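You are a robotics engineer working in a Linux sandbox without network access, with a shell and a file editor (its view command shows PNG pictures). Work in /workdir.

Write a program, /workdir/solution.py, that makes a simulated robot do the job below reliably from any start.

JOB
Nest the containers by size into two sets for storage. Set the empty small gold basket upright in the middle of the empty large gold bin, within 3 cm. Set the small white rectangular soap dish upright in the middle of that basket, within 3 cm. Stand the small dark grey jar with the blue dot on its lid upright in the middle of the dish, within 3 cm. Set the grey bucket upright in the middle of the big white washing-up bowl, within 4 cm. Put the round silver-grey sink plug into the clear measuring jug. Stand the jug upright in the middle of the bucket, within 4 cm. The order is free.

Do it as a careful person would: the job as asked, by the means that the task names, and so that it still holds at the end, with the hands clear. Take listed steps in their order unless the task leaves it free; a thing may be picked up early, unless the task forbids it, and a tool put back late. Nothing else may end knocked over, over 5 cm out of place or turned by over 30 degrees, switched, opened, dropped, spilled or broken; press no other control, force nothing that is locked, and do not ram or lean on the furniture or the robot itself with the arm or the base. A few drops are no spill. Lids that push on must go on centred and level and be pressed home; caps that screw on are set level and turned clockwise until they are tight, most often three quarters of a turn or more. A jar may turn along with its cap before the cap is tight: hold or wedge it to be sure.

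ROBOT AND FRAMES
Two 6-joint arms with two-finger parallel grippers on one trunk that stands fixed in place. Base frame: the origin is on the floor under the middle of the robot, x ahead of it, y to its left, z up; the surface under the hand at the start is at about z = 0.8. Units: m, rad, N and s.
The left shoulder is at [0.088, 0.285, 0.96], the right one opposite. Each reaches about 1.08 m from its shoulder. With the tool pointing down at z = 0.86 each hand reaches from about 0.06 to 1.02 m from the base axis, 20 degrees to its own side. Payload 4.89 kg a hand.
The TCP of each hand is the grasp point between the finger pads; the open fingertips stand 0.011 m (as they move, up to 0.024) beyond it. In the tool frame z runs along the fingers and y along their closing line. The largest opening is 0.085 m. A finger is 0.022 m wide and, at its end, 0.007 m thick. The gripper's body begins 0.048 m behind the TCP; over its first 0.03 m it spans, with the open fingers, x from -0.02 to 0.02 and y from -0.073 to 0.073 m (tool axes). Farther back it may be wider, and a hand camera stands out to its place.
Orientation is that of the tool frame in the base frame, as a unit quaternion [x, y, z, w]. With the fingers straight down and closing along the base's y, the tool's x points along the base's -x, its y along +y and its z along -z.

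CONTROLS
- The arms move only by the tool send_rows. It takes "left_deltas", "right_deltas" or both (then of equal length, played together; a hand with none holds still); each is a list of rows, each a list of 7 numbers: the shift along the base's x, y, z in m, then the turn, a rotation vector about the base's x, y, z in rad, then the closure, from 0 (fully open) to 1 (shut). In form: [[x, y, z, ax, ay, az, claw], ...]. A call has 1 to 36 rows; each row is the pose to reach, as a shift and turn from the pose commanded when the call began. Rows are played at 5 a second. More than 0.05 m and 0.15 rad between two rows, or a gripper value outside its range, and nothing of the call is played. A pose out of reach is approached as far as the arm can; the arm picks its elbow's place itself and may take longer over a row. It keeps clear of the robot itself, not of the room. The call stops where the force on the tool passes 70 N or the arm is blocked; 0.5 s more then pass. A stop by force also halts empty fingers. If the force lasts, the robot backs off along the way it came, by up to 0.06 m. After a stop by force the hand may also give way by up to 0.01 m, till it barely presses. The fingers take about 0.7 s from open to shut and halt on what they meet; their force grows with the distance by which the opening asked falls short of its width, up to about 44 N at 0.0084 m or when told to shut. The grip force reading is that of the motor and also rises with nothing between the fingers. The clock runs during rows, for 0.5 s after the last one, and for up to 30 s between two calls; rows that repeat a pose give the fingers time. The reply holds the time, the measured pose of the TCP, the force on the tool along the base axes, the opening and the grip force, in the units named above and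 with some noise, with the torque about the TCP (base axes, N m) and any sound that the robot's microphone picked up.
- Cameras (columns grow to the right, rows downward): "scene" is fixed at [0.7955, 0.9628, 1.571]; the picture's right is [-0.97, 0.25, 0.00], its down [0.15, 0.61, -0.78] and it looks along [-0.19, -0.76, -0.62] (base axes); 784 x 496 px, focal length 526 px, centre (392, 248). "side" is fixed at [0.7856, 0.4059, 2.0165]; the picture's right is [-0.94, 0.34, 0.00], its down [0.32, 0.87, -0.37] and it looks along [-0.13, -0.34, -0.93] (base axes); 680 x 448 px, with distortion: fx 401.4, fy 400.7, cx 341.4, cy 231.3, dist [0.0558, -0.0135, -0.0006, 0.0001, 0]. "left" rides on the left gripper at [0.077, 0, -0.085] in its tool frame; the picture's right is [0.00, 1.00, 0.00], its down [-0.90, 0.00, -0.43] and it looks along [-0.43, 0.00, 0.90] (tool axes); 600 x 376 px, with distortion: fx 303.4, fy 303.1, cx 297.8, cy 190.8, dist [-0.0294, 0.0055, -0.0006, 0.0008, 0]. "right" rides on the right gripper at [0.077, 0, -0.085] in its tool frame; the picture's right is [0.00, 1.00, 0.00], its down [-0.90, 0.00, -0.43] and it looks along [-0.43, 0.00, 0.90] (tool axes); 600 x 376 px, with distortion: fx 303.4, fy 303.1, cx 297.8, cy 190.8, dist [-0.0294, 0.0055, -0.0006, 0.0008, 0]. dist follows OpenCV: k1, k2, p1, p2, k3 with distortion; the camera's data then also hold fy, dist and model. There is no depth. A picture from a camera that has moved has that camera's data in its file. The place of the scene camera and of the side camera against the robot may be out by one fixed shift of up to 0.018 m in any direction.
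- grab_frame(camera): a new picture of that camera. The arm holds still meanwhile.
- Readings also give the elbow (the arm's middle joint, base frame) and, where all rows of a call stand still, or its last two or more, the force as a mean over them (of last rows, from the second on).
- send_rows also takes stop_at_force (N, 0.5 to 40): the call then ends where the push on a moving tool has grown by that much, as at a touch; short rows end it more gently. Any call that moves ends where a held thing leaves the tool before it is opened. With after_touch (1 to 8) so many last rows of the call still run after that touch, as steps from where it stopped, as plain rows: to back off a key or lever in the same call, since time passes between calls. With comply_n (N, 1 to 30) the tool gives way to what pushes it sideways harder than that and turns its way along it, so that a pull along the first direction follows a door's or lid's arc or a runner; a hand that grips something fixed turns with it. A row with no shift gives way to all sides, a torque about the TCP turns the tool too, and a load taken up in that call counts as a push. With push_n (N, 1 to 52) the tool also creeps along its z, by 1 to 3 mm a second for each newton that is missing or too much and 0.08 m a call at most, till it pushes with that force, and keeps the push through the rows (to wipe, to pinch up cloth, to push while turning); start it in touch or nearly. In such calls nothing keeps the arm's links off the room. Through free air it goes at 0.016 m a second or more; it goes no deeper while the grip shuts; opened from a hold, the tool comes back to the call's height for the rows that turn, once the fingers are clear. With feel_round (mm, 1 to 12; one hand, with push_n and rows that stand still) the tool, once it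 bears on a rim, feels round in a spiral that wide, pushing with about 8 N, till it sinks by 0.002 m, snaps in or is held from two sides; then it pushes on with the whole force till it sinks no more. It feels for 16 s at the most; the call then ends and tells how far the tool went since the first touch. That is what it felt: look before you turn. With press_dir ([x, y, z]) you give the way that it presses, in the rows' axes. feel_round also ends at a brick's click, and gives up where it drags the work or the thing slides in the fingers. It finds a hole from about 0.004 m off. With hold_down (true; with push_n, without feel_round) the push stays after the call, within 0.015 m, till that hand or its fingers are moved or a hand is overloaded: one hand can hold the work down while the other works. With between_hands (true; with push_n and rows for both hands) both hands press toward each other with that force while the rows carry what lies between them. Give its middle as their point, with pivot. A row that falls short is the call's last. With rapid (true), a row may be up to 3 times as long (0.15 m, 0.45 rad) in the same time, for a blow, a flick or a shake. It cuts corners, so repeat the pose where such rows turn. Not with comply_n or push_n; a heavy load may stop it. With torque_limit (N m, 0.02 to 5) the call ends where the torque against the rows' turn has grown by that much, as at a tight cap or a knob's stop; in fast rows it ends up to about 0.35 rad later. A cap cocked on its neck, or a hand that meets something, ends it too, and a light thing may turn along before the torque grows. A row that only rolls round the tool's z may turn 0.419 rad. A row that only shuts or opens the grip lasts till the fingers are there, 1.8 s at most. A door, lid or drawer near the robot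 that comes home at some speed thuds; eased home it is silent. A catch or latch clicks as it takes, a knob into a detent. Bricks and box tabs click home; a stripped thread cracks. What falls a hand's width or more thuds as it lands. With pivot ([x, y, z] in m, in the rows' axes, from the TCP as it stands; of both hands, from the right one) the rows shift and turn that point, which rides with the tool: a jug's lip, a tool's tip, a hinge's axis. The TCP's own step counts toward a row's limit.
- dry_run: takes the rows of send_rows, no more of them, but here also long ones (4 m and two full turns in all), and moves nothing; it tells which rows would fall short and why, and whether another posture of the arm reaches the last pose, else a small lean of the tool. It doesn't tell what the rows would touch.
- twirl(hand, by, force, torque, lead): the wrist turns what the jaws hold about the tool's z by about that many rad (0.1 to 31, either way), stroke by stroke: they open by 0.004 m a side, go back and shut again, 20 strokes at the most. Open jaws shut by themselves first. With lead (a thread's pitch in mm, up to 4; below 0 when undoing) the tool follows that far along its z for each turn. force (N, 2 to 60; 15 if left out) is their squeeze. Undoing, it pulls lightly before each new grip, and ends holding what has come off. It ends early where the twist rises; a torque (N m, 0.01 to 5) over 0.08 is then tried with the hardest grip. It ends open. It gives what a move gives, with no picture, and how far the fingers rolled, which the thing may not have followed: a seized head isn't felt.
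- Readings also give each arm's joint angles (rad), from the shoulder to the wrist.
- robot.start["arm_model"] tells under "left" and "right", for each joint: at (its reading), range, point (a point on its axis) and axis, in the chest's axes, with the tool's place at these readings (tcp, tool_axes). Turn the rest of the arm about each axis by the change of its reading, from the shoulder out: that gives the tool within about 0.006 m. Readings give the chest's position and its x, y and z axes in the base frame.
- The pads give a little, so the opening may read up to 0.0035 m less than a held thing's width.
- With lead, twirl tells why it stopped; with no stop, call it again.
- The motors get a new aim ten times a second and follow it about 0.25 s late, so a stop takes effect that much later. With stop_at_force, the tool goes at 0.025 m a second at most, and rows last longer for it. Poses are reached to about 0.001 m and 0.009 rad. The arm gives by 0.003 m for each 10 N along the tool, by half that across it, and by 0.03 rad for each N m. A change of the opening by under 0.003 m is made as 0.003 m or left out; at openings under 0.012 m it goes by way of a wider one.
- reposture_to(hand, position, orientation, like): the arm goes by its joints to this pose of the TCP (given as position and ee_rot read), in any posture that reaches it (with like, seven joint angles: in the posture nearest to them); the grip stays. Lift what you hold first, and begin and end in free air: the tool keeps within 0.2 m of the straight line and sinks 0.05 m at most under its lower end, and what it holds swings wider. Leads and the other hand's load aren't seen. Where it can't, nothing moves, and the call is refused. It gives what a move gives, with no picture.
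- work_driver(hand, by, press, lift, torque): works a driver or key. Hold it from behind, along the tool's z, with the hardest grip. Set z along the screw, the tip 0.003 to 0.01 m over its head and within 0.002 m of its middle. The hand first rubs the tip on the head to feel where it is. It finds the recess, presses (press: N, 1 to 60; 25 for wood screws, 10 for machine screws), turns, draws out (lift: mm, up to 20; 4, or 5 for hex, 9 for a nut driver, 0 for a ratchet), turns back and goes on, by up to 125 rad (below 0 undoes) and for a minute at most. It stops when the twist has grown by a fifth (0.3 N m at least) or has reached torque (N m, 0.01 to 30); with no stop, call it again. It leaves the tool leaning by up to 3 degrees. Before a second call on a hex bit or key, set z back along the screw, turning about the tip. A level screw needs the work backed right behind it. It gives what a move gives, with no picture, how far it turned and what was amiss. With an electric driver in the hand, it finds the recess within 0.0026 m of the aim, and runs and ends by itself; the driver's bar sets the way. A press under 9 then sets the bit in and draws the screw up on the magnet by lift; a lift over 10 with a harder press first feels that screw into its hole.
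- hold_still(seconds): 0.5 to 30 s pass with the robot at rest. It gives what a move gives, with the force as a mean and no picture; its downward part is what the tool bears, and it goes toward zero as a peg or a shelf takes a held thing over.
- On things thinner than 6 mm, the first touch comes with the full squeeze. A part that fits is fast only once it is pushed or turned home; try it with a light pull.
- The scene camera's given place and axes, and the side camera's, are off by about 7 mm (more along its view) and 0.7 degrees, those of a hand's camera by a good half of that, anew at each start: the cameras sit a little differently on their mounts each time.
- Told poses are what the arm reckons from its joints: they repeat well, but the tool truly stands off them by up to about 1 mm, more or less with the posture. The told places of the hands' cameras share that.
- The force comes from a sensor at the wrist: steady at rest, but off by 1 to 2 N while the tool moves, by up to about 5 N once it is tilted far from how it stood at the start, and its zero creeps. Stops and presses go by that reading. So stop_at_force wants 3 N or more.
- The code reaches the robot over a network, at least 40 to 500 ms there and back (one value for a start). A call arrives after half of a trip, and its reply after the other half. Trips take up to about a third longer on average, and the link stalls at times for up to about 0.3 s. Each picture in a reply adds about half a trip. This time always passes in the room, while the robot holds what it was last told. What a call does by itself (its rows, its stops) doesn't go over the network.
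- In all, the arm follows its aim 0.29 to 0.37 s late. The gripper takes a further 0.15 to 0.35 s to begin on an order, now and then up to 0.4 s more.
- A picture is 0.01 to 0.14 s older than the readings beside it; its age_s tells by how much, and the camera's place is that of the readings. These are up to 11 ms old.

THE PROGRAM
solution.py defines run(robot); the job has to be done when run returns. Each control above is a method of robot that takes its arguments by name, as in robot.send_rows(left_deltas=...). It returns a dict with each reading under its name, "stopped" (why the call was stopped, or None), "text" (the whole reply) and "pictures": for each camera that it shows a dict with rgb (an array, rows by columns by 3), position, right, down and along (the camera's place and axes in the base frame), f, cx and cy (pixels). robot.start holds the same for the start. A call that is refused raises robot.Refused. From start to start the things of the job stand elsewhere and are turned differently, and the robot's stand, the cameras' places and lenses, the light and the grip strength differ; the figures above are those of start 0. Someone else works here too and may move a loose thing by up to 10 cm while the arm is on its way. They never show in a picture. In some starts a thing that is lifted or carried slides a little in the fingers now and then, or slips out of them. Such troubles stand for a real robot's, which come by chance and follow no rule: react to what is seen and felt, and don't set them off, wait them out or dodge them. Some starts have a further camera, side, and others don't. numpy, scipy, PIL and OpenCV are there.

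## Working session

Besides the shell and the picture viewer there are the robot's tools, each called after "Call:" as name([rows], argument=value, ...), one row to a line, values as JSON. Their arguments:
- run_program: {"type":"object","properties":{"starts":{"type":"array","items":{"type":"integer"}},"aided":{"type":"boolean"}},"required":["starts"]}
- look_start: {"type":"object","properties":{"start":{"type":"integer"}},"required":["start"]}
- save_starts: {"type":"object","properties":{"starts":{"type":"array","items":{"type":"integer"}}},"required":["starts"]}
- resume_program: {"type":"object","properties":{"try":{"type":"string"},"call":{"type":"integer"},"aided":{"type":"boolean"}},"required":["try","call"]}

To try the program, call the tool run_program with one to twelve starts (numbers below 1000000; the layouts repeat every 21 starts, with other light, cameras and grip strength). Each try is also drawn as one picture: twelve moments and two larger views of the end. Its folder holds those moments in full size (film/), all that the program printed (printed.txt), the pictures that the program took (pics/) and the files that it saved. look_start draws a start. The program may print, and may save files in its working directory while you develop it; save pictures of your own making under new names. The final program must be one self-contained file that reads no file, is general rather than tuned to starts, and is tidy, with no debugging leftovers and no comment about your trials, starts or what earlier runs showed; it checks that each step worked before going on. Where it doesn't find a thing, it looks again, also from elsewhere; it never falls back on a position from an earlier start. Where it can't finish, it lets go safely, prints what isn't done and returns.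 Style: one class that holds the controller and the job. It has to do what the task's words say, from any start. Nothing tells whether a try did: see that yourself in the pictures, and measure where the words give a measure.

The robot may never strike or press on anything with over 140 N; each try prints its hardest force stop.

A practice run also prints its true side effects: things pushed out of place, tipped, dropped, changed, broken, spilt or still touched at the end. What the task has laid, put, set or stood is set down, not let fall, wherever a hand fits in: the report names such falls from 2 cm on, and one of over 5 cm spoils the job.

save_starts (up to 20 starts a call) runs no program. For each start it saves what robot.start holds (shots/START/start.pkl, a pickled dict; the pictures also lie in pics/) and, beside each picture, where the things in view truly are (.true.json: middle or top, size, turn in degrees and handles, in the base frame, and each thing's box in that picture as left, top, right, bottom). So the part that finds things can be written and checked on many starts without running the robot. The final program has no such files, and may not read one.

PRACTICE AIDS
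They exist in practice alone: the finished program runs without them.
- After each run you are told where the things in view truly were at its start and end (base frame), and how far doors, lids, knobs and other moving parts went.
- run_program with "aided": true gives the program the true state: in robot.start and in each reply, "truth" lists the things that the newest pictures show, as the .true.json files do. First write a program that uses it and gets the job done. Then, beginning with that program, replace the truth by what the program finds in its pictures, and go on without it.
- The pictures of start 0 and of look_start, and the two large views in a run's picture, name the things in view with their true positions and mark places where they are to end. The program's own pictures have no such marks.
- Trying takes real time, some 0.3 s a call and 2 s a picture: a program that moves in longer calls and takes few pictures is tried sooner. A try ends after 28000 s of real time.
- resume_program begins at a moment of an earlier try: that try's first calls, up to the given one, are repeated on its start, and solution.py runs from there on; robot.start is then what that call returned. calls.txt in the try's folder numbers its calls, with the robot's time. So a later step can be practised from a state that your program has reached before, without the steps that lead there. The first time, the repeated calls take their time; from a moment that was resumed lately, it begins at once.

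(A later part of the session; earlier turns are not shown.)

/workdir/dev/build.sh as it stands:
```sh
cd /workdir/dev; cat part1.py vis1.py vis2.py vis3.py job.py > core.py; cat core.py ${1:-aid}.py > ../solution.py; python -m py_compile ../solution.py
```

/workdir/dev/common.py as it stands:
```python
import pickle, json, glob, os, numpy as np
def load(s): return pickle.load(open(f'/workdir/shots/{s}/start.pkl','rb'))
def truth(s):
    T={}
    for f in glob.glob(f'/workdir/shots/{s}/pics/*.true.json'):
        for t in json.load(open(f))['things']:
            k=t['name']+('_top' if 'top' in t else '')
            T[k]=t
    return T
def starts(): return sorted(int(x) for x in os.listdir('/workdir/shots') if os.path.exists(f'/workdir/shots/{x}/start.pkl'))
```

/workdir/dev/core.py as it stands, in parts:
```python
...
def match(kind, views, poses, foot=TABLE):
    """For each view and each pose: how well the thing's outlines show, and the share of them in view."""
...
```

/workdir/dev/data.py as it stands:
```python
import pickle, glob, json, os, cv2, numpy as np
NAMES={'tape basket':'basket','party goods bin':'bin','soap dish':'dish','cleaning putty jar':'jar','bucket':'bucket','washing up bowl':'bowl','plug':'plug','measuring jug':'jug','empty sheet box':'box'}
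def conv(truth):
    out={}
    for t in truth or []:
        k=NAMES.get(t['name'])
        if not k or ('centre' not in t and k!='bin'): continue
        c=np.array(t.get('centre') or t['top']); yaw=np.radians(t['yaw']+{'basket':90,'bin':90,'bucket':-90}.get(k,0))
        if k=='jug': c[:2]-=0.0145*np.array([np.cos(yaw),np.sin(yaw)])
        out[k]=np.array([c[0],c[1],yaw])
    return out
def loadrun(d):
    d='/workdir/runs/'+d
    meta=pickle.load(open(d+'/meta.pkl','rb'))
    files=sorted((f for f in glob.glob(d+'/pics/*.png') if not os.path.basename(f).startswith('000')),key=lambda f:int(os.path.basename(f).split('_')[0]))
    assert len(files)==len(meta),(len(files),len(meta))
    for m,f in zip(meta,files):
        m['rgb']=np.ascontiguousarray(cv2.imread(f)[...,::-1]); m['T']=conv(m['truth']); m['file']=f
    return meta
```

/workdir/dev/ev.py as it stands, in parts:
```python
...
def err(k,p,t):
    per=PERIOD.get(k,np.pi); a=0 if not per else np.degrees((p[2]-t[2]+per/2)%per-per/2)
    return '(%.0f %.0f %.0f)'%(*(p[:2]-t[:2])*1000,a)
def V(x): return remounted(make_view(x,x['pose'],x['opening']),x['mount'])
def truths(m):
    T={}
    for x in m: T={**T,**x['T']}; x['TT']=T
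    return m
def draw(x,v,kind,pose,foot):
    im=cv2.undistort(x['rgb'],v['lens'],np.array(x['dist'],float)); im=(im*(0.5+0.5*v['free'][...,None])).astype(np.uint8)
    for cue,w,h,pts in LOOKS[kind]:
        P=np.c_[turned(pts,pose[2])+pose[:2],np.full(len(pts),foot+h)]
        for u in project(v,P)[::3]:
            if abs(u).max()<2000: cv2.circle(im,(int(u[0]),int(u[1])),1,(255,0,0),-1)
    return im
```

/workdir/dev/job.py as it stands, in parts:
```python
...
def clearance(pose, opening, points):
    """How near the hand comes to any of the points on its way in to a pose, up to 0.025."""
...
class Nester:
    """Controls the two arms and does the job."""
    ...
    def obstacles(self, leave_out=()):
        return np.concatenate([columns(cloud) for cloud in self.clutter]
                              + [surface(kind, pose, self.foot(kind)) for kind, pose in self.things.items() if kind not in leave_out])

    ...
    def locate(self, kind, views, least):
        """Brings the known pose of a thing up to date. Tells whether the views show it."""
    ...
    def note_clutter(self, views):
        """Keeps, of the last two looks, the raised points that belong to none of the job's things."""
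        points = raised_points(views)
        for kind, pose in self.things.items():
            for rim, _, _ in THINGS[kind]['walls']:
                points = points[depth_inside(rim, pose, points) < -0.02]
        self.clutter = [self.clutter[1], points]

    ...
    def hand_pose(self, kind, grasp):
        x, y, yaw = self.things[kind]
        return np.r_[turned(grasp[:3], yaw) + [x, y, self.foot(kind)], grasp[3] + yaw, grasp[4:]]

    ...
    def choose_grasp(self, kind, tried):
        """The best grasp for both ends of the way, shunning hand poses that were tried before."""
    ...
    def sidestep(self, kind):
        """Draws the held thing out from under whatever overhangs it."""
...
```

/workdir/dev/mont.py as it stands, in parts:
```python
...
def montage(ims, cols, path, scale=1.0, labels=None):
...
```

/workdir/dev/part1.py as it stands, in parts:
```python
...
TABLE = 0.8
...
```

```bash
cd /workdir/dev; cat vis2.py vis3.py
```

```text
def outline(length, width=None, corner=None, spout=0.0, shift=0.0, spacing=0.003):
    """Points round a circle or a rounded rectangle (half sizes), with a spout toward -x, shifted along x."""
    width, corner = width or length, corner or length
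    points = []
    for quarter in range(4):
        along, across = (length, width) if quarter % 2 == 0 else (width, length)
        straight = np.arange(corner - across + spacing / 2, across - corner, spacing)
        count = max(3, round(corner * np.pi / 2 / spacing))
        arc = [along - corner, across - corner] + corner * unit((np.arange(count) + 0.5) / count * np.pi / 2)
        points.append(turned(np.r_[np.c_[np.full(len(straight), along), straight], arc], quarter * np.pi / 2))
    points = np.concatenate(points)
    off_spout = np.abs(np.arctan2(points[:, 1], -points[:, 0]))
    return points * (1 + spout / length * np.exp(-(off_spout / 0.34) ** 1.5))[:, None] + [shift, 0]


def cue_direction(cue, points):
    """What a cue reads along an outline that is there."""
    run = np.roll(points, -1, 0) - np.roll(points, 1, 0)
    inward = np.arctan2(run[:, 0], -run[:, 1])
    return np.ones((len(points), 1)) if cue == 'busy' else unit(inward * (2 if cue == 'line' else 1))


# How each thing looks: (cue, weight, height over its foot, outline). A clear match scores about 1.
LOOKS = {
    'basket': [('line', 0.9, 0.117, outline(0.1215, 0.092, 0.024)), ('cooler', -0.35, 0.116, outline(0.1185, 0.089, 0.021)),
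               ('line', 0.7, 0.003, outline(0.1065, 0.0785, 0.012)), ('lighter', 0.4, 0.004, outline(0.106, 0.078, 0.012)),
               ('busy', -0.6, 0.003, outline(0.08, 0.055, 0.02))],
    'bin': [('line', 0.9, 0.157, outline(0.165, 0.14, 0.029)), ('cooler', -0.4, 0.157, outline(0.1635, 0.1385, 0.028)),
            ('line', 0.6, 0.003, outline(0.1395, 0.123, 0.012)), ('lighter', 0.35, 0.004, outline(0.1395, 0.123, 0.012)),
            ('busy', -0.6, 0.003, outline(0.08, 0.07, 0.02))],
    'dish': [('lighter', 0.3, 0.017, outline(0.063, 0.043, 0.012)), ('lighter', -0.3, 0.017, outline(0.0585, 0.0385, 0.008)),
             ('cooler', 0.35, 0.017, outline(0.0635, 0.0435, 0.012)), ('line', 0.6, 0.017, outline(0.063, 0.043, 0.012))],
    'jar': [('line', 0.6, 0.075, outline(0.0285)), ('cooler', 0.2, 0.075, outline(0.029)), ('lighter', 0.2, 0.075, outline(0.013)),
            ('cooler', 0.25, 0.075, outline(0.014)), ('line', 0.4, 0.075, outline(0.0135))],
    'bowl': [('lighter', 0.35, 0.148, outline(0.179, 0.159, 0.08)), ('cooler', 0.35, 0.148, outline(0.179, 0.159, 0.08)),
             ('line', 0.7, 0.148, outline(0.179, 0.159, 0.08)), ('line', 0.7, 0.148, outline(0.1615, 0.1415, 0.063))],
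    'bucket': [('cooler', 0.4, 0.263, outline(0.138, spout=0.008)), ('line', 1.1, 0.262, outline(0.1372, spout=0.008)),
               ('lighter', -0.3, 0.251, outline(0.1292, spout=0.006)), ('line', 0.9, 0.251, outline(0.1292, spout=0.006)),
               ('lighter', 0.35, 0.238, outline(0.009, 0.046, 0.005, shift=0.147))],
    'jug': [('line', 2.0, 0.145, outline(0.0575, spout=0.0125)), ('line', 0.8, 0.003, outline(0.049)),
            ('lighter', 0.2, 0.01, outline(0.047)), ('line', 0.3, 0.126, outline(0.005, 0.011, 0.005, shift=0.093)),
            ('line', 0.3, 0.04, outline(0.006, 0.011, 0.006, shift=0.093))],
    'plug': [('cooler', 0.45, 0.004, outline(0.034)), ('line', 0.7, 0.003, outline(0.034)), ('line', 0.7, 0.011, outline(0.027)),
             ('line', 0.4, 0.021, outline(0.01))]}
TURNS = {'jar': [0], 'plug': [0], 'jug': range(0, 360, 15), 'bucket': range(0, 360, 8),
         'basket': range(0, 180, 5), 'bin': range(0, 180, 5), 'dish': range(0, 180, 6), 'bowl': range(0, 180, 5)}


def match(kind, views, poses, foot=TABLE):
    """For each view and each pose: how well the thing's outlines show, and the share of them in view."""
    score, seen = np.zeros((2, len(views), len(poses)))
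    total = sum(abs(weight) for _, weight, _, _ in LOOKS[kind])
    for cue, weight, height, points in LOOKS[kind]:
        placed = np.array([turned(points, yaw) + [x, y] for x, y, yaw in poses])
        expected = np.array([cue_direction(cue, shape) for shape in placed])
        placed = np.dstack([placed, np.full(placed.shape[:2], foot + height)])
        for number, view in enumerate(views):
            pixels = np.clip(project(view, placed), -1e4, 1e4).astype(np.float32)
            found = cv2.remap(view['cues'][cue], pixels, None, cv2.INTER_LINEAR).reshape(expected.shape)
            score[number] += weight * np.sum(found * expected, 2).mean(1)
            seen[number] += abs(weight) / total * cv2.remap(view['free'], pixels, None, cv2.INTER_NEAREST).mean(1)
    return score, seen


def refine(kind, views, pose, foot=TABLE):
    """The best match near a pose, and its score."""
    yaws = np.radians(TURNS[kind])
    moves = np.array([[x, y, spin] for x in (0, -1, 1) for y in (0, -1, 1) for spin in (0, -1, 1)[:len(yaws)]])
    step = np.array([0.003, 0.003, yaws[-1] / len(yaws) / 2])
    for _ in range(20):
        poses = pose + moves * step
        if 0.001 < step[0] < 0.002:
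            poses = np.r_[poses, pose + np.outer(yaws[1:], [0, 0, 1])]
        score, seen = match(kind, views, poses, foot)
        best = score.sum(0).argmax()
        pose = poses[best]
        if best == 0:
            step /= 2
            if step[0] < 0.0003:
                break
    return pose, score[:, best].sum() / max(seen[:, best].sum(), 0.5 * len(views) ** 0.5)


def search(kind, views, low, high, foot=TABLE, count=4):
    """The likeliest poses of a thing with its middle in a region, with their scores, best first."""
    cell = 0.004
    radius = int(max(np.linalg.norm(points, axis=1).max() for *_, points in LOOKS[kind]) / cell) + 2
    shape = (np.subtract(high, low) / cell).astype(int) + 2 * radius + 1
    corner = np.array(low) - (radius + 0.25) * cell
    fields = []
    for cue, _, height, _ in LOOKS[kind]:
        homographies = [plane_to_picture(view, corner, cell / 2, foot + height) for view in views]
        field = sum(warp(view['cues'][cue], h, 2 * shape) for view, h in zip(views, homographies))
        cover = sum(warp(view['free'], h, 2 * shape) for view, h in zip(views, homographies))
        field = np.atleast_3d(field) / (cover[..., None] + 0.5)
        fields.append(blur(cv2.resize(field, None, fx=0.5, fy=0.5, interpolation=cv2.INTER_AREA), 0.6))
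    yaws = np.radians(TURNS[kind])
    scores = np.zeros((len(yaws), *(shape - 2 * radius)), np.float32)
    for score, yaw in zip(scores, yaws):
        for field, (cue, weight, _, points) in zip(fields, LOOKS[kind]):
            points = turned(points, yaw)
            expected = cue_direction(cue, points) * weight / len(points)
            template = np.zeros((2 * radius + 1, 2 * radius + 1, expected.shape[1]), np.float32)
            np.add.at(template, tuple(np.round(points / cell).astype(int).T + radius), expected)
            score += cv2.matchTemplate(field, template, cv2.TM_CCORR)
    found = []
    for _ in range(count):
        turn, i, j = np.unravel_index(scores.argmax(), scores.shape)
        found.append(refine(kind, views, np.r_[np.array([i, j]) * cell + low, yaws[turn]], foot))
        scores[:, max(i - 4, 0):i + 5, max(j - 4, 0):j + 5] = -np.inf
    return sorted(found, key=lambda entry: -entry[1])


def raised_points(views):
    """Points that stand over the table, by a sweep of level planes through the first view."""
    shape = views[0]['tone'].shape
    grain = [np.clip(blur(view['tone'], 0.9) - blur(view['tone'], 4), -0.12, 0.12) * view['free'] for view in views]

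    def likeness(number, height):
        back = np.linalg.inv(plane_to_picture(views[number], (0, 0), 1, height))
        own = grain[number]
        for view, image in zip(views, grain):
            if image is not own:
                other = warp(image, plane_to_picture(view, (0, 0), 1, height) @ back, shape)
                both, first, second = (cv2.blur(product, (11, 11)) for product in (own * other, own * own, other * other))
                yield both / np.sqrt((first + 0.005 ** 2) * (second + 0.005 ** 2))

    eye = views[0]['position'][2]
    best, level = np.zeros((2, *shape), np.float32)
    for height in eye - 1 / np.linspace(1 / (eye - TABLE + 0.01), 1 / max(eye - TABLE - 0.2, 0.14), 100):
        alike = np.min(list(likeness(0, height)), 0)
        level[alike > best] = height
        best = np.maximum(best, alike)
    sure = (best > 0.62) & (level > TABLE + 0.025) & (np.abs(level - cv2.medianBlur(level, 5)) < 0.004)
    rows, columns = np.nonzero(cv2.blur(sure.astype(np.float32), (7, 7)) * sure > 0.6)
    points = on_plane(views[0], np.c_[columns, rows], level[rows, columns][:, None])
    for number, view in enumerate(views):
        # Nothing stands where a view sees through to the table or the floor.
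        seen_through = np.max([alike for height in (0, TABLE, TABLE + 0.004) for alike in likeness(number, height)], 0) > 0.55
        seen_through = cv2.morphologyEx(seen_through.astype(np.uint8), cv2.MORPH_OPEN, np.ones((7, 7)))
        columns, rows = np.clip(project(view, points), 0, np.subtract(shape[::-1], 1)).astype(int).T
        points = points[seen_through[rows, columns] == 0]
    cells, counts = np.unique(np.round(points / 0.008), axis=0, return_counts=True)
    cells = cells[counts * (eye - cells[:, 2] * 0.008) ** 2 > 1] * 0.008
    return cells[np.sum(np.linalg.norm(cells - cells[:, None], axis=2) < 0.018, 1) > 4]
```

```bash
cd /workdir/dev; sed -n 1,270p job.py
```

```text
# Smallest first. walls: (outline at the top, its share at the foot, height); floor: height of the
# floor inside; eye: height to look from.
THINGS = {
    'jar': dict(hand='left', eye=1.25, slant=0.25, floor=0, walls=[(outline(0.029), 1, 0.075)]),
    'plug': dict(hand='right', eye=1.27, slant=0.25, floor=0, walls=[(outline(0.034), 1, 0.027)]),
    'dish': dict(hand='left', eye=1.25, slant=0.25, floor=0.005, walls=[(outline(0.063, 0.043, 0.012), 1, 0.02)]),
    'jug': dict(hand='right', eye=1.25, slant=0.25, floor=0.007,
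                walls=[(outline(0.06, spout=0.012), 1, 0.145), (outline(0.02, 0.011, 0.011, shift=0.082), 1, 0.132)]),
    'basket': dict(hand='left', eye=1.25, slant=0.25, floor=0.003,
                   walls=[(outline(0.118, 0.089, 0.02), 0.885, 0.118), (outline(0.1225, 0.093, 0.025), 1, 0.118)]),
    'bucket': dict(hand='right', eye=1.38, slant=0.22, floor=0.004, walls=[(outline(0.129), 0.735, 0.265), (outline(0.15), 1, 0.265)]),
    'bin': dict(hand='left', eye=1.32, slant=0.25, watch=(-0.35, -0.75), floor=0.003,
                walls=[(outline(0.16, 0.137, 0.025), 0.885, 0.158), (outline(0.166, 0.141, 0.03), 1, 0.158)]),
    'bowl': dict(hand='right', eye=1.34, slant=0.5, watch=(0.1, 0.85), floor=0.004,
                 walls=[(outline(0.161, 0.141, 0.063), 0.85, 0.15), (outline(0.18, 0.16, 0.08), 1, 0.15)])}

# The steps in their order. within: offset that counts as in the middle; openings: of the hand to
# take and to let go; widths: of a good hold; touch: force that ends the set-down; aside: shift of
# the thing away from the hand's side, to make room for the knuckles; sag: angle by which the thing
# droops in the hold; yaws: of the hand against the container, in degrees.
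ANY_YAW = range(0, 360, 15)
STEPS = {
    'dish': dict(into='basket', within=0.023, openings=(0.03, 0.02), widths=(0.002, 0.012), touch=5, aside=(0.004, 0.011, 0.018), sag=0, yaws=(90, 270)),
    'jar': dict(into='dish', within=(0.024, 0.013), openings=(0.085, 0.082), widths=(0.048, 0.07), touch=4.5, aside=(0,), sag=0, yaws=ANY_YAW),
    'plug': dict(into='jug', within=0.035, openings=(0.04, 0.029), widths=(0.012, 0.025), touch=4, aside=(0,), sag=0, yaws=(90, 270)),
    'bucket': dict(into='bowl', within=0.031, openings=(0.06, 0.045), widths=(0.002, 0.016), touch=7.5, aside=(0,), sag=0, yaws=ANY_YAW),
    'jug': dict(into='bucket', within=0.033, openings=(0.035, 0.018), widths=(0.002, 0.012), touch=6, aside=(0.02,), sag=0, yaws=ANY_YAW),
    'basket': dict(into='bin', within=0.024, openings=(0.04, 0.022), widths=(0.002, 0.014), touch=7.5, aside=(0.012,), sag=0.19,
                   yaws=(-13, -7, 0, 7, 13, 167, 173, 180, 187, 193))}

# Views that cover the table: the spot to look at, the camera's height and slant, and the hand's yaw.
SURVEY = {
    'right': [((0.65, -0.45), 1.32, (0, 0), -1.6), ((0.52, -0.3), 1.38, (0, 0), 0), ((0.88, -0.22), 1.38, (-0.45, -0.1), 0.3),
              ((0.62, 0.0), 1.32, (0, -0.15), 1.6), ((0.85, -0.22), 1.36, (0, 0), 3.0)],
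    'left': [((0.6, 0.25), 1.32, (0, 0), 1.4), ((0.45, 0.4), 1.38, (0, 0), 0), ((0.88, 0.2), 1.36, (-0.45, 0.1), -0.2),
             ((0.88, 0.22), 1.34, (0, 0), -2.8), ((0.5, 0.15), 1.32, (0, 0.2), -1.6)]}
WORK_AREA = (0.22, -0.72), (1.15, 0.68)


def grasps(kind):
    """Ways to hold a thing: a cost, and the hand's pose in the thing's frame."""
    if kind in ('jar', 'plug'):
        for yaw in np.radians(ANY_YAW):
            for lean in (0, 0.16, -0.16, 0.32, -0.32, 0.48, -0.48):
                # The jar is held by its sides, the plug by its knob between the fingertips.
                place = (0, 0, 0.04 + 0.01 * abs(lean)) if kind == 'jar' else (*-0.021 * np.sin(lean) * unit(yaw), 0.04)
                yield 3 * abs(lean), np.r_[place, yaw, lean, 0]
        return
    # A wall is pinched: cost, the wall's bearing and distance, shift along it, height, lean and roll.
    pinches = {
        'dish': [(20 * abs(along) + abs(bearing - 90) / 90 + 4 * abs(lean + 0.14), bearing, distance, along, 0.033, lean, 0)
                 for bearing, distance, room in ((90, 0.0405, 0.036), (0, 0.0605, 0.016), (180, 0.0605, 0.016))
                 for along in np.linspace(-room, room, 5) for lean in (-0.14, -0.3)],
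        'basket': [(10 * along - 3 * lean, 90, 0.089, along, 0.107, lean, 0) for along in (0, 0.02) for lean in (-0.44, -0.52, -0.6, -0.7)],
        'jug': [(bearing / 150, bearing, 0.0585, 0, 0.136, lean, 0.07) for bearing in (40, 60, 90) for lean in (-0.17, -0.27)],
        # The bucket is held on the half that its bail leaves free.
        'bucket': [(abs(bearing - 125) / 100 + abs(lean), bearing, 0.129 + abs(lean) / 300, 0, 0.235 + abs(lean) / 60, lean,
                    0.15 + 0.22 * abs(lean)) for bearing in (107, 125, 143) for lean in (0, 0.3, 0.45, 0.6, -0.3, -0.6)]}
    for cost, bearing, distance, along, height, lean, roll in pinches[kind]:
        for normal in np.radians([bearing, -bearing]):
            for sense in (1, -1):
                yaw = normal + sense * np.pi / 2
                yield cost, np.r_[distance * unit(normal) + along * unit(yaw), height, yaw, lean, sense * roll]


def surface(kind, pose, foot):
    """Points all over the walls of a thing."""
    rings = []
    for rim, taper, height in THINGS[kind]['walls']:
        for share in np.linspace(0, 1, int(height / 0.015) + 2):
            ring = turned(rim[::2], pose[2]) * (taper + (1 - taper) * share) + pose[:2]
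            rings.append(np.c_[ring, np.full(len(ring), foot + height * share)])
    return np.concatenate(rings)


def backed_off(pose):
    """The pose from which the fingers go straight in to the given one."""
    return np.r_[pose[:3] - orientation(pose).apply([0, 0, 0.075]), pose[3:]]


def columns(points):
    """The points, and more under each of them down to the table."""
    stacked = np.concatenate([points - [0, 0, drop] for drop in np.arange(0, 0.3, 0.015)])
    return stacked[stacked[:, 2] > TABLE]


def clearance(pose, opening, points):
    """How near the hand comes to any of the points on its way in to a pose, up to 0.025."""
    low, high = hand_boxes(opening)
    way = np.linspace(pose[:3], backed_off(pose)[:3], 4)
    points = points[np.linalg.norm(points[:, :2] - pose[:2], axis=1) < 0.25]
    local = np.concatenate([points - spot for spot in (*way, way[-1] + [0, 0, 0.05])]) @ orientation(pose).as_matrix()
    local = local[np.all((local > low.min(0) - 0.025) & (local < high.max(0) + 0.025), 1), None]
    return np.sqrt(np.sum((local - np.clip(local, low, high)) ** 2, 2).min(initial=0.025 ** 2))


def depth_inside(rim, pose, points):
    """How far each point lies inside an outline at a pose; below 0 outside it."""
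    rim = (turned(rim, pose[2]) + pose[:2]).astype(np.float32)
    return np.array([cv2.pointPolygonTest(rim, (x, y), True) for x, y in points[:, :2]])


class Nester:
    """Controls the two arms and does the job."""

    def __init__(self, robot):
        self.robot = robot
        self.reading = robot.start
        self.pose = {hand: self.measured(hand) for hand in SIDE}
        self.opening = dict.fromkeys(SIDE, FULL_OPENING)
        self.mount = {}
        self.things = {}
        self.clutter = [np.zeros((0, 3))] * 2
        self.fresh = set()
        self.tries = dict.fromkeys(STEPS, 0)
        self.hand = 'left'

    # Moving

    def measured(self, hand):
        turn = Rotation.from_quat(self.reading[hand + '_ee_rot']) * FINGERS_DOWN.inv()
        yaw, roll, pitch = turn.as_euler('ZXY')
        return np.r_[self.reading[hand + '_position'], yaw, -pitch, roll]

    def play(self, poses, **options):
        """Sends the working hand through the poses. Tells whether it came to the last one."""
        hand = self.hand
        for first in range(0, len(poses), 36):
            part, start = np.array(poses[first:first + 36]), self.pose[hand]
            turns = (orientation(part) * orientation(start).inv()).as_rotvec()
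            rows = np.c_[part[:, :3] - start[:3], turns, np.full(len(part), 1 - self.opening[hand] / FULL_OPENING)]
            try:
                self.reading = self.robot.send_rows(**{hand + '_deltas': rows.tolist()}, **options)
            except self.robot.Refused:
                return False
            now = self.measured(hand)
            miss = np.linalg.norm(now[:3] - part[-1, :3]) + 0.1 * (orientation(now) * orientation(part[-1]).inv()).magnitude()
            if self.reading['stopped'] or miss > 0.012:
                self.pose[hand] = now
                return False
            self.pose[hand] = part[-1]
        return True

    def move(self, *goals, step=0.042, **options):
        """Moves in straight lines with a soft start and end, turning the way that the wrist allows."""
        hand = self.hand
        corners = np.array([self.pose[hand], *(within_reach(hand, goal) for goal in goals)])
        corners[:, 3] = wrap(corners[:, 3] - arm_heading(hand, corners))
        dense = np.concatenate([corners[:1]] + [np.linspace(a, b, 41)[1:] for a, b in zip(corners, corners[1:])])
        dense[:, 3] += arm_heading(hand, dense)
        dense[1:] = [within_reach(hand, pose) for pose in dense[1:]]
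        change = np.diff(dense, axis=0)
        effort = np.maximum(np.linalg.norm(change[:, :3], axis=1), 0.34 * np.linalg.norm(change[:, 3:], axis=1)) / step
        along = np.r_[0, np.cumsum(effort + 1e-9)]
        count = int(np.ceil(along[-1])) + 2
        pace = np.minimum(np.minimum(np.arange(count) + 1, count - np.arange(count)), 3)
        marks = np.cumsum(pace) / pace.sum() * along[-1]
        return self.play(np.stack([np.interp(marks, along, column) for column in dense.T], 1), **options)

    def travel(self, goal):
        """Takes the empty hand to a pose, over whatever stands on the way."""
        now = self.pose[self.hand]
        height = max(self.highest(now, goal, 0.15) + 0.08, 1.04)
        return self.move(raised(now, max(height, now[2])), raised(goal, max(height, goal[2])), goal)

    def set_opening(self, opening):
        self.opening[self.hand] = opening
        self.play([self.pose[self.hand]] * 2)

    def park(self):
        self.travel(np.array([0.44, 0.47 * SIDE[self.hand], 1.25, 0, 0, 0]))

    def use(self, hand):
        if hand != self.hand:
            self.park()
            self.hand = hand

    # What is known of the table

    def encloses(self, container, kind):
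        order = list(THINGS)
        if not THINGS[container]['floor'] or order.index(container) <= order.index(kind):
            return False
        rim, taper, _ = THINGS[container]['walls'][0]
        return depth_inside(rim * taper, self.things[container], self.things[kind][None]).item() > 0

    def foot(self, kind):
        return TABLE + sum(THINGS[other]['floor'] for other in self.things if self.encloses(other, kind))

    def load(self, kind):
        """The thing and all that stands in it."""
        return [other for other in self.things if other == kind or self.encloses(kind, other)]

    def obstacles(self, leave_out=()):
        return np.concatenate([columns(cloud) for cloud in self.clutter]
                              + [surface(kind, pose, self.foot(kind)) for kind, pose in self.things.items() if kind not in leave_out])

    def highest(self, start, end, radius, leave_out=()):
        """The top of whatever stands within a radius of a way."""
        points, way = self.obstacles(leave_out), end[:2] - start[:2]
        share = np.clip((points[:, :2] - start[:2]) @ way / (way @ way + 1e-9), 0, 1)
        near = np.linalg.norm(points[:, :2] - start[:2] - np.outer(share, way), axis=1) < radius
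        return points[near, 2].max(initial=TABLE)

    def in_place(self, kind):
        container = self.things[STEPS[kind]['into']]
        return np.linalg.norm(turned(self.things[kind][:2] - container[:2], -container[2]) / STEPS[kind]['within']) < 1

    def shift(self, kind, pose, load):
        """Takes a thing to stand at a new pose, and its load to have come along."""
        before = self.things[kind]
        for other in load:
            x, y, yaw = self.things[other] - before
            self.things[other] = pose + np.r_[turned([x, y], pose[2] - before[2]), yaw]

    # Looking

    def snap(self, hand=None):
        hand = hand or self.hand
        picture = self.robot.grab_frame(camera=hand)['pictures'][hand]
        view = make_view(picture, self.measured(hand), max(self.reading[hand + '_width'], 0))
        return remounted(view, self.mount.get(hand, np.zeros(6)))

    def view_pose(self, target, height, slant, yaw=None):
        """A pose from which the camera has the target in the middle of its view, or the nearest in reach."""
        hand, now = self.hand, self.pose[self.hand]
        camera = np.r_[target[:2] + np.multiply(slant, height - target[2]), height]
        wish = wrap(now[3] - arm_heading(hand, now) if yaw is None else yaw - arm_heading(hand, camera))
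        for _ in range(40):
            sight = (target - camera) / np.linalg.norm(target - camera)
            for wrist in sorted(np.r_[wish, np.arange(-2.8, 2.81, 0.2)], key=lambda angle: abs(angle - wish)):
                heading = wrist + arm_heading(hand, camera)
                ahead, left, up = turned(sight, -heading)
                pose = np.array([0, 0, 0, heading, np.arcsin(ahead) - SIGHT_LEAN, np.arctan2(left, -up)])
                pose[:3] = camera - orientation(pose).apply(CAMERA_ON_TOOL)
                if min(arm_margins(hand, pose)) > 0.01:
                    return pose
            camera[:2] += 0.05 * ([0.55, 0.3 * SIDE[hand]] - camera[:2])
        return now

    def survey(self, kinds, shift=(0, 0)):
        """Looks the whole table over for these things. The first time, it also calibrates the cameras."""
        views = []
        for hand, stops in SURVEY.items():
            self.use(hand)
            own = []
            for spot, height, slant, yaw in stops:
                self.travel(self.view_pose(np.r_[np.add(spot, shift), TABLE], height, slant, yaw))
                own.append(self.snap())
            if hand not in self.mount:
                self.mount[hand] = mount_error(own, *WORK_AREA)
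                own = [remounted(view, self.mount[hand]) for view in own]
            views += own
        for kind in kinds:
            pose, score = search(kind, views, *WORK_AREA)[0]
            if score > 0.45:
                self.things[kind] = pose

    def find(self, kind, views, least):
        """The pose of a thing at its last place or up to 0.13 from it. None if the views don't show it."""
        pose, foot = self.things[kind], self.foot(kind)
        for opaque in {'bowl', 'bucket'} & set(self.things) - {kind}:
            if not self.encloses(opaque, kind):
                walls = surface(opaque, self.things[opaque], TABLE)
                walls = walls[walls[:, 2] > foot + min(height for _, _, height, _ in LOOKS[kind])]
                views = [hidden_by(view, walls) for view in views]
        found, score = refine(kind, views, pose, foot)
        if score < 0.8:
```

```bash
cd /workdir/dev; sed -n 271,540p job.py; cat tail.py aid.py ev.py e3.py tp.py
```

```text
            other, better = search(kind, views, pose[:2] - 0.13, pose[:2] + 0.13, foot, 3)[0]
            if better > max(score, least) + 0.15:
                found, score = other, better
        # A thing that was moved between the pictures is missing from the last one.
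        last, seen = match(kind, views[-1:], [found], foot)
        return found if score > least and last.item() >= 0.45 * score * seen.item() else None

    def locate(self, kind, views, least):
        """Brings the known pose of a thing up to date. Tells whether the views show it."""
        foot, found = self.foot(kind), self.find(kind, views, least)
        if found is None:
            return False
        moved = np.linalg.norm(found[:2] - self.things[kind][:2]) > 0.015
        self.shift(kind, np.r_[found[:2], self.things[kind][2]], self.load(kind) if moved else [kind])
        self.things[kind] = found
        if self.foot(kind) != foot:
            self.things[kind] = refine(kind, views, found, self.foot(kind))[0]
        return True

    def stack(self, kind):
        return self.load(kind) + [other for other in self.things if self.encloses(other, kind)]

    def look(self, kind):
        """Finds a thing afresh from three sides, with what is round it. Tells whether it was found."""
        known = self.things.get(kind)
        for attempt in range(4):
            if attempt >= 2:
                self.survey([kind], unit(2.0 * attempt) * 0.06)
            if kind not in self.things:
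                continue
            self.use(THINGS[kind]['hand'])
            target = np.r_[self.things[kind][:2], TABLE + THINGS[kind]['walls'][0][2] / 2]
            eye = max(THINGS[other]['eye'] for other in self.stack(kind))
            x, y = [0.55, 0.25 * SIDE[self.hand]] - target[:2]
            slants = [THINGS[kind]['slant'] * unit(np.arctan2(y, x) + 2.7 * attempt + turn) for turn in (0.9, -0.9)]
            views = []
            for slant in (0, 0), *slants:
                self.travel(self.view_pose(target, eye, slant))
                views.append(self.snap())
            seen = set()
            for other in reversed(THINGS):
                if other == kind or other in self.things and self.in_sight(other, views):
                    if self.locate(other, views, 0.75 if other != kind else 0.5 if attempt < 2 else 0.65):
                        seen.add(other)
            if kind in seen:
                self.fresh |= seen & set(self.stack(kind))
                self.note_clutter(views)
                return True
        if known is not None:
            self.things[kind] = known
        return False

    def in_sight(self, kind, views):
        return match(kind, views, [self.things[kind]], self.foot(kind))[1].mean() > 0.4

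    def note_clutter(self, views):
        """Keeps, of the last two looks, the raised points that belong to none of the job's things."""
        points = raised_points(views)
        for kind, pose in self.things.items():
            for rim, _, _ in THINGS[kind]['walls']:
                points = points[depth_inside(rim, pose, points) < -0.02]
        self.clutter = [self.clutter[1], points]

    def still_there(self, kind, hand=None):
        """Checks in one picture that a thing has not been moved. If it shows elsewhere, notes that."""
        found = self.find(kind, [self.snap(hand)], 0.4)
        if found is not None and np.linalg.norm(found[:2] - self.things[kind][:2]) > 0.014:
            self.shift(kind, np.r_[found[:2], self.things[kind][2]], self.load(kind))
            return False
        return found is not None

    @contextmanager
    def watched(self, kind):
        """Yields the hand that is to watch a container: the idle one, if the load would hide it from the other."""
        working = self.hand
        if not THINGS[kind].get('watch'):
            yield working
            return
        self.hand = idle = 'left' if working == 'right' else 'right'
        self.travel(self.view_pose(np.r_[self.things[kind][:2], TABLE + 0.1], 1.42, THINGS[kind]['watch']))
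        self.hand = working
        yield idle
        self.hand = idle
        self.park()
        self.hand = working

    # Planning

    def hand_pose(self, kind, grasp):
        x, y, yaw = self.things[kind]
        return np.r_[turned(grasp[:3], yaw) + [x, y, self.foot(kind)], grasp[3] + yaw, grasp[4:]]

    def strain(self, pose, opening, obstacles):
        """A cost for a pose near the arm's limits or near obstacles; endless out of reach."""
        outward, inward, wrist, swing = arm_margins(self.hand, pose)
        if min(outward - 0.004, inward, wrist) < 0:
            return np.inf
        crowding = max(1 - clearance(pose, opening, obstacles) / 0.025, 0)
        return 20 * max(0.025 - outward, 0) + max(0.2 - wrist, 0) + max(-swing, 0) + 2 * crowding ** 2 + 8 * crowding ** 12

    def landing(self, kind, grasp):
        """The best pose for the hand to set the thing down from, with its cost."""
        step = STEPS[kind]
        into = step['into']
        x, y, yaw = self.things[into]
        floor = self.foot(into) + THINGS[into]['floor']
        obstacles = self.obstacles(self.load(kind) + ['jug'] * (kind == 'plug'))
        start = self.hand_pose(kind, grasp)
        options = []
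        for heading, aside in product(yaw + np.radians(step['yaws']), step['aside']):
            grip = grasp[:2] * (1 - aside / max(np.linalg.norm(grasp[:2]), 0.01))
            pose = np.r_[turned(grip, heading - grasp[3]) + [x, y], floor + grasp[2], heading, grasp[4:]]
            if kind == 'plug':
                # The knuckles do not fit into the jug; they come deepest along its spout.
                pose = np.r_[[x, y] - 0.004 * unit(yaw), floor + 0.08, heading, 0, 0]
            turn = wrap(heading - arm_heading(self.hand, pose)) - wrap(start[3] - arm_heading(self.hand, start))
            entry = arm_margins(self.hand, raised(pose, pose[2] + THINGS[into]['walls'][0][2]))[0]
            cost = 0.08 * abs(turn) + 20 * max(-entry - 0.01, 0) + 60 * (aside - step['aside'][0])
            options.append((cost + self.strain(pose, step['openings'][1], obstacles), pose))
        return min(options, key=lambda option: option[0])

    def choose_grasp(self, kind, tried):
        """The best grasp for both ends of the way, shunning hand poses that were tried before."""
        obstacles, options = self.obstacles([kind]), []
        for cost, grasp in grasps(kind):
            pose = self.hand_pose(kind, grasp)
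            cost += self.strain(pose, STEPS[kind]['openings'][0], obstacles)
            cost += 0.02 * abs(wrap(pose[3] - arm_heading(self.hand, pose)))
            cost += sum(weight for other, weight in tried if np.all(np.abs(wrap(pose - other)) < [0.015, 0.015, 0.015, 0.5, 0.1, 0.1]))
            options.append((cost, grasp))
        best_cost, best = np.inf, None
        for cost, grasp in sorted(options, key=lambda option: option[0]):
            if cost >= best_cost:
                break
            cost += self.landing(kind, grasp)[0]
            if cost < best_cost:
                best_cost, best = cost, grasp
        return best

    # Handling

    def holds(self, kind):
        least, most = STEPS[kind]['widths']
        return least < self.reading[self.hand + '_width'] < most

    def let_go(self, opening):
        self.set_opening(opening)
        self.move(backed_off(self.pose[self.hand]), step=0.015)

    def release(self, kind):
        if kind != 'plug':
            return self.let_go(STEPS[kind]['openings'][1])
        # Open fingers would wedge in the jug's mouth: they lift off its rim, and come out shut.
        self.move(raised(self.pose[self.hand], self.pose[self.hand][2] + 0.003))
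        self.set_opening(STEPS[kind]['openings'][1])
        self.let_go(0.014)

    def take(self, kind, grasp):
        """Shuts the fingers on the thing. Tells whether they hold it as planned."""
        opening, pose = STEPS[kind]['openings'][0], self.hand_pose(kind, grasp)
        self.set_opening(opening)
        if not self.travel(backed_off(pose)) or not self.still_there(kind):
            return False
        if self.move(pose, step=0.005, stop_at_force=5):
            self.set_opening(0)
            # From so near, the camera makes out neither the jar nor the bucket.
            if self.holds(kind) and (kind in ('jar', 'bucket') or self.still_there(kind)):
                return True
        self.let_go(opening)
        return False

    def sidestep(self, kind):
        """Draws the held thing out from under whatever overhangs it."""
        pose, points = self.things[kind], self.obstacles(self.stack(kind))
        points = points[(points[:, 2] > TABLE + 0.05) & (np.linalg.norm(points[:, :2] - pose[:2], axis=1) < 0.2)]
        depths = np.max([depth_inside(rim, pose, points) for rim, _, _ in THINGS[kind]['walls']], 0) + 0.006
        if depths.max(initial=0) > 0:
            away = np.average(pose[:2] - points[:, :2], 0, np.maximum(depths, 0))
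            away *= (depths.max() + 0.01) / np.linalg.norm(away)
            self.move(self.pose[self.hand] + np.r_[away, 0.015, 0, 0, 0], step=0.005, stop_at_force=12)

    def bring(self, kind, grasp, goal, load, extra=0):
        """Carries the thing over whatever is on the way to above the goal."""
        now = self.pose[self.hand]
        middles = [pose[:2] - turned(grasp[:2], pose[3] - grasp[3]) for pose in (now, goal)]
        radius = max(np.linalg.norm(rim, axis=1).max() for rim, _, _ in THINGS[kind]['walls'])
        # A wide thing held by its rim may droop.
        height = max(self.highest(*middles, radius + 0.03, load), TABLE + 0.12) + 0.025 + 0.3 * radius + grasp[2] + extra
        roll = grasp[5] - STEPS[kind]['sag'] * np.sign(turned(grasp[:2], -grasp[3])[1])
        start, end = (np.r_[pose[:2], height, pose[3:5], roll] for pose in (now, goal))
        return (self.move(raised(start, min(now[2] + 0.03, height)), step=0.008) and self.holds(kind)
                and self.move(start, step=0.02) and self.holds(kind) and self.move(end, step=0.024) and self.holds(kind))

    def lower(self, kind, goal):
        """Lowers the thing till it stands. Tells whether that is at about the goal's height."""
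        if not self.move(raised(goal, goal[2] + 0.06), step=0.005, stop_at_force=4):
            return False
        for _ in range(2):
            if self.move(raised(goal, goal[2] - 0.012), step=0.003, stop_at_force=STEPS[kind]['touch']) or not self.holds(kind):
                return False
            if self.pose[self.hand][2] < goal[2] + 0.015:
                break
        return self.pose[self.hand][2] < goal[2] + 0.04

    def deliver(self, kind, grasp, load, watcher):
        """Stands the held thing in its container. Tells whether that went well."""
        for attempt in range(3):
            cost, goal = self.landing(kind, grasp)
            if cost == np.inf or not self.holds(kind):
                break
            if self.bring(kind, grasp, goal, load, 0.015 * attempt) and self.still_there(STEPS[kind]['into'], watcher):
                if self.lower(kind, goal):
                    return True
        return False

    def transfer(self, kind, grasp):
        """One try at taking a thing to its container. If it won't go in, it is put back.

        Tells whether the hand got hold of the thing.
        """
        load = self.load(kind)
        self.fresh.clear()
        with self.watched(STEPS[kind]['into']) as watcher:
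            if not self.take(kind, grasp):
                return False
            self.sidestep(kind)
            home = raised(self.pose[self.hand], self.hand_pose(kind, grasp)[2])
            if not self.deliver(kind, grasp, load, watcher):
                for _ in range(3):
                    if not self.holds(kind) or self.bring(kind, grasp, home, load, 0.03) and self.lower(kind, home):
                        break
            hand = self.pose[self.hand]
            yaw = hand[3] - grasp[3]
            self.shift(kind, np.r_[hand[:2] - turned(grasp[:2], yaw), yaw], load)
            self.release(kind)
        return True

    # The job

    def nest(self, kind):
        """Puts one thing into its container, unless it is there. Tells whether it was last seen in its place."""
        tried = []
        while all(thing in self.fresh or self.look(thing) for thing in (STEPS[kind]['into'], kind)):
            if self.in_place(kind):
                return True
            self.use(THINGS[kind]['hand'])
            grasp = self.choose_grasp(kind, tried) if self.tries[kind] < 7 else None
            if grasp is None:
                break
            self.tries[kind] += 1
            pose = self.hand_pose(kind, grasp)
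            tried.append((pose, 0.3 if self.transfer(kind, grasp) else 6))
        return False

    def run(self):
        """Goes through the steps till a whole round finds nothing more to do."""
        self.survey(THINGS)
        before = None
        while before != self.tries:
            before = dict(self.tries)
            undone = [kind for kind in STEPS if not self.nest(kind)]
        self.park()
        for kind in undone:
            print(f"Not done: the {kind} is not in its place in the {STEPS[kind]['into']}.")


def run(robot):
    Nester(robot).run()


import pickle, traceback, time
NAMES={'tape basket':'basket','party goods bin':'bin','soap dish':'dish','cleaning putty jar':'jar','bucket':'bucket','washing up bowl':'bowl','plug':'plug','measuring jug':'jug'}
PERIOD={'jar':0,'plug':0,'jug':2*np.pi,'bucket':2*np.pi}
class Spy:
    def __init__(s, r): s.r=r; s.start=r.start; s.Refused=r.Refused; s.n=0; s.T={}; s.raw={}; s.meta=[]; s.tag=''
    def __getattr__(s, k):
        def f(**kw):
            s.n+=1; return getattr(s.r,k)(**kw)
        return f
    def grab_frame(s, camera):
        s.n+=1; o=s.r.grab_frame(camera=camera)
        for t in o.get('truth') or []:
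            k=NAMES.get(t['name'])
            if not k or ('centre' not in t and k!='bin'): continue
            c=np.array(t.get('centre') or t['top']); yaw=np.radians(t['yaw']+{'basket':90,'bin':90,'bucket':-90}.get(k,0))
            if k=='jug': c[:2]-=0.0145*unit(yaw)
            new=np.r_[c[:2],yaw]
            if k in s.T and np.linalg.norm(new[:2]-s.T[k][:2])>0.015 and k not in s.own.busy: s.own.log('!! MOVED',k,np.round((new-s.T[k])[:2],3),round(np.degrees(wrap(yaw-s.T[k][2]))),s.tag)
            s.T[k]=new; s.raw[k]=t
        m={k:v for k,v in o['pictures'][camera].items() if k!='rgb'}; n=s.own
        m.update(tag=s.tag,cam=camera,truth=o.get('truth'),pose=n.measured(camera),opening=max(n.reading[camera+'_width'],0),call=s.n,mount=n.mount.get(camera),things={k:v.copy() for k,v in n.things.items()},feet={k:n.foot(k) for k in n.things},busy=n.busy,grasp=getattr(n,'grasp',None),cmd=n.pose[n.hand])
        s.meta.append(m); return o
class Dev(Nester):
    def __init__(s, robot):
        s.out=open('log.txt','w'); s.busy=(); s.sc={}; super().__init__(Spy(robot)); s.robot.own=s
    def log(s,*a): print('[%d %.0f]'%(s.robot.n,s.reading['time_s']),*a,file=s.out,flush=True)
    def err(s,k,p=None):
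        t=s.robot.T.get(k); p=s.things.get(k) if p is None else p
        if t is None or p is None: return '-' if p is None else '(%.3f %.3f %.0f)'%(p[0],p[1],np.degrees(p[2]))
        per=PERIOD.get(k,np.pi); a=0 if not per else np.degrees((p[2]-t[2]+per/2)%per-per/2)
        return '(%.0f %.0f %.0f°)'%(*(p[:2]-t[:2])*1000,a)
    def true(s,k):
        t=s.robot.raw.get(k); return t and 'z%.3f tilt%s'%(t.get('foot_top_z',[0])[0],t.get('tilt'))
    def play(s,poses,**o):
        ok=super().play(poses,**o); h=s.hand
        m=np.linalg.norm(s.measured(h)[:3]-s.pose[h][:3])
        if m>0.003: s.log('  miss %.4f'%m,np.round(s.pose[h],2))
        if not ok and 'changed by as much' not in str(s.reading['stopped']): s.log('  short',np.round(s.pose[h][:3]-poses[-1][:3],3),'z %.3f'%s.pose[h][2],'w',s.reading[h+'_width'],s.reading[h+'_ft_force'],str(s.reading['stopped'])[:90])
        return ok
    def survey(s,kinds,*a):
        s.robot.tag='survey'; super().survey(kinds,*a); s.log('survey',*[k+s.err(k) for k in kinds])
    def find(s,k,views,least):
        r=super().find(k,views,least); s.sc[k]=refine(k,views,s.things[k] if r is None else r,s.foot(k))[1]; s.found=r; return r
    def look(s,k):
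        s.robot.tag='look '+k; n=len(s.robot.meta); ok=super().look(k); s.busy=()
        sc=['%s%s%.2f'%(j,s.err(j),s.sc.get(j,0)) for j in (s.stack(k) if k in s.things else [])]
        s.log('look',k,ok,len(s.robot.meta)-n,*sc,s.true(k)); return ok
    def still_there(s,k,*a):
        s.robot.tag='glance '+k+(' held' if s.opening[s.hand]==0 else ''); r=super().still_there(k,*a)
        s.log('  '+s.robot.tag,r,'-' if s.found is None else s.err(k,s.found),'%.2f'%s.sc[k],'w',s.reading[s.hand+'_width'],*[j+' '+str(s.true(j))+s.err(j,s.carried(j)) for j in s.busy[-1:]]); return r
    def carried(s,k):
        h=s.pose[s.hand]; yaw=h[3]-s.grasp[3]; return np.r_[h[:2]-turned(s.grasp[:2],yaw),yaw]
    def choose_grasp(s,k,f):
        t=time.time(); g=super().choose_grasp(k,f)
        if g is None: s.log('  no grasp'); return g
        p=s.hand_pose(k,g); c,l=s.landing(k,g); s.grasp=g
        s.log('  grasp',np.round(p,2),'clear %.3f'%clearance(p,STEPS[k]['openings'][0],s.obstacles([k])),'land',np.round(l,2),'cost %.2f clear %.3f'%(c,clearance(l,STEPS[k]['openings'][1],s.obstacles(s.load(k)))),'%.1fs'%(time.time()-t)); return g
    def take(s,k,*a):
        ok=super().take(k,*a)
        if ok: s.busy=[j for j in s.load(k) if j!=k]+[k]
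        else: s.log('  take failed',s.reading[s.hand+'_width'])
        return ok
    def bring(s,k,*a):
        ok=super().bring(k,*a); h=s.hand; s.log('  bring',ok,'z %.3f'%s.pose[h][2],'w',s.reading[h+'_width'],s.reading[h+'_ft_force'],s.reading[h+'_moment']); return ok
    def lower(s,k,goal,*a):
        ok=super().lower(k,goal,*a); s.log('  lower',ok,'dz %.4f'%(s.pose[s.hand][2]-goal[2]),'w',s.reading[s.hand+'_width']); return ok
def run(robot):
    d=Dev(robot)
    try: d.run()
    except Exception: d.log(traceback.format_exc()); print('CRASH')
    pickle.dump(d.robot.meta,open('meta.pkl','wb'))
exec(open('core.py').read())
from data import *; from mont import *
import sys,time
np.set_printoptions(suppress=True,precision=3,linewidth=200)
PERIOD={'jar':0,'plug':0,'jug':2*np.pi,'bucket':2*np.pi}
def err(k,p,t):
    per=PERIOD.get(k,np.pi); a=0 if not per else np.degrees((p[2]-t[2]+per/2)%per-per/2)
    return '(%.0f %.0f %.0f)'%(*(p[:2]-t[:2])*1000,a)
def V(x): return remounted(make_view(x,x['pose'],x['opening']),x['mount'])
def truths(m):
    T={}
    for x in m: T={**T,**x['T']}; x['TT']=T
    return m
def draw(x,v,kind,pose,foot):
    im=cv2.undistort(x['rgb'],v['lens'],np.array(x['dist'],float)); im=(im*(0.5+0.5*v['free'][...,None])).astype(np.uint8)
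    for cue,w,h,pts in LOOKS[kind]:
        P=np.c_[turned(pts,pose[2])+pose[:2],np.full(len(pts),foot+h)]
        for u in project(v,P)[::3]:
            if abs(u).max()<2000: cv2.circle(im,(int(u[0]),int(u[1])),1,(255,0,0),-1)
    return im
exec(open('ev.py').read())
import common
class R: start=common.load(0)
m=truths(loadrun('014_start68'))
for lo,hi in ((88,92),(191,197)):
    xs=[x for x in m if lo<=x['call']<=hi and x['tag']=='look plug']; vs=[V(x) for x in xs]
    n=Nester(R); n.things={k:v.copy() for k,v in xs[0]['things'].items()}; n.hand='right'
    print(n.locate('plug',vs,0.5),err('plug',n.things['plug'],xs[-1]['TT']['plug'])); n.note_clutter(vs)
    tried=[]
    for _ in range(3):
        t=time.time(); g=n.choose_grasp('plug',tried); p=n.hand_pose('plug',g); tried.append((p,6))
        print(p,clearance(p,0.04,n.obstacles(['plug'])),'%.1fs'%(time.time()-t))
    n.move=lambda goal,**k: print('sidestep',goal-n.pose['right']); n.sidestep('plug')
exec(open('core.py').read())
from data import conv
import common, json, glob, time
np.set_printoptions(suppress=True,linewidth=200)
class R: pass
for s in common.starts()[:20:2]:
    R.start=common.load(s); n=Nester(R); T={}
    for q in (s,s+21):
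        for f in glob.glob(f'../shots/{q}/pics/*.true.json'): T.update(conv(json.load(open(f))['things']))
    T.pop('box',None); n.things=T; out=[]; t=time.time()
    for k in STEPS:
        n.hand=THINGS[k]['hand']; g=n.choose_grasp(k,[])
        if g is None: out.append(k+' NONE'); continue
        p=n.hand_pose(k,g); c,l=n.landing(k,g); load=n.load(k)
        out.append('%s y%.1f>%.1f l%.2f c%.0f/%.0f r%.0f'%(k[:3],wrap(p[3]),wrap(l[3]),p[4],1000*clearance(p,STEPS[k]['openings'][0],n.obstacles([k])),1000*clearance(l,STEPS[k]['openings'][1],n.obstacles(load)),1000*min(arm_margins(n.hand,p)[0],arm_margins(n.hand,l)[0]))+(' b%.0f'%np.degrees(np.arctan2(g[1],g[0])) if k in('jug','bucket') else ''))
        yaw=l[3]-g[3]; n.shift(k,np.r_[l[:2]-turned(g[:2],yaw),yaw],load)
    for h,k in (('left','bowl'),('right','bin')):
        n.hand=h; out.append(str(np.round(n.view_pose(np.r_[T[k][:2],0.9],1.42,THINGS[k]['watch']),2)))
    print(s,' | '.join(out),'%.0fs'%(time.time()-t))
```

```bash
cd /workdir/dev; cat > e4.py <<'E'
exec(open('ev.py').read())
import common
class R: start=common.load(0)
m=truths(loadrun('014_start68'))
print([(x['call'],x['tag']) for x in m if 185<=x['call']<=240])
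xs=[x for x in m if 191<=x['call']<=215 and x['tag']=='look plug'][:3]; vs=[V(x) for x in xs]
n=Nester(R); n.things={k:v.copy() for k,v in xs[0]['things'].items()}; n.hand='right'
print(n.things['plug'], xs[-1]['TT']['plug'])
print(n.locate('plug',vs,0.5),err('plug',n.things['plug'],xs[-1]['TT']['plug'])); n.note_clutter(vs)
n.things['plug']=xs[-1]['TT']['plug']
print([match('plug',[v],[n.things['plug']]) for v in vs])
tried=[]
for _ in range(3):
    t=time.time(); g=n.choose_grasp('plug',tried); p=n.hand_pose('plug',g); tried.append((p,6))
    print(p,clearance(p,0.04,n.obstacles(['plug'])),'%.1fs'%(time.time()-t))
n.move=lambda goal,**k: print('sidestep',goal-n.pose['right']); n.sidestep('plug')
montage([draw(x,v,'plug',n.things['plug'],TABLE) for x,v in zip(xs,vs)],2)
E
cat mont.py; python e4.py; sh build.sh
```

```text
import cv2, numpy as np
def montage(ims, cols, path, scale=1.0, labels=None):
    h=max(i.shape[0] for i in ims); w=max(i.shape[1] for i in ims)
    rows=(len(ims)+cols-1)//cols
    M=np.zeros((rows*h,cols*w,3),np.uint8)
    for k,i in enumerate(ims):
        i=np.ascontiguousarray(i).copy()
        if i.ndim==2: i=np.dstack([i]*3)
        if labels: cv2.putText(i,str(labels[k]),(5,22),0,0.7,(255,0,255),2)
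        M[k//cols*h:k//cols*h+i.shape[0],k%cols*w:k%cols*w+i.shape[1]]=i
    if scale!=1: M=cv2.resize(M,None,fx=scale,fy=scale,interpolation=cv2.INTER_AREA if scale<1 else cv2.INTER_CUBIC)
    cv2.imwrite(path,M[...,::-1])
[(185, 'glance plug'), (190, 'look jug'), (192, 'look jug'), (194, 'look jug'), (196, 'look plug'), (198, 'look plug'), (200, 'look plug'), (202, 'look plug'), (204, 'look plug'), (206, 'look plug'), (208, 'survey'), (210, 'survey'), (212, 'survey'), (214, 'survey'), (216, 'survey'), (219, 'survey'), (221, 'survey'), (223, 'survey'), (225, 'survey'), (227, 'survey'), (230, 'survey'), (232, 'survey'), (234, 'survey'), (236, 'survey'), (238, 'survey'), (240, 'survey')]
[ 0.502 -0.482  0.   ] [ 0.534 -0.418 -1.518]
True (-1 0 0)
[(array([[0.83]]), array([[1.]])), (array([[0.333]]), array([[1.]])), (array([[0.469]]), array([[1.]]))]
[ 0.534 -0.418  0.84   0.838  0.     0.   ] 0.0 1.2s
[ 0.534 -0.418  0.84   3.979  0.     0.   ] 0.0 1.3s
[ 0.534 -0.418  0.84   0.314  0.     0.   ] 0.0 1.2s
sidestep [-0.003 -0.04   0.015  0.     0.     0.   ]Traceback (most recent call last):
  File "/workdir/dev/e4.py", line 17, in <module>
    montage([draw(x,v,'plug',n.things['plug'],TABLE) for x,v in zip(xs,vs)],2)
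    ~~~~~~~^^^^^^^^^^^^^^^^^^^^^^^^^^^^^^^^^^^^^^^^^^^^^^^^^^^^^^^^^^^^^^^^^^^
TypeError: montage() missing 1 required positional argument: 'path'
```

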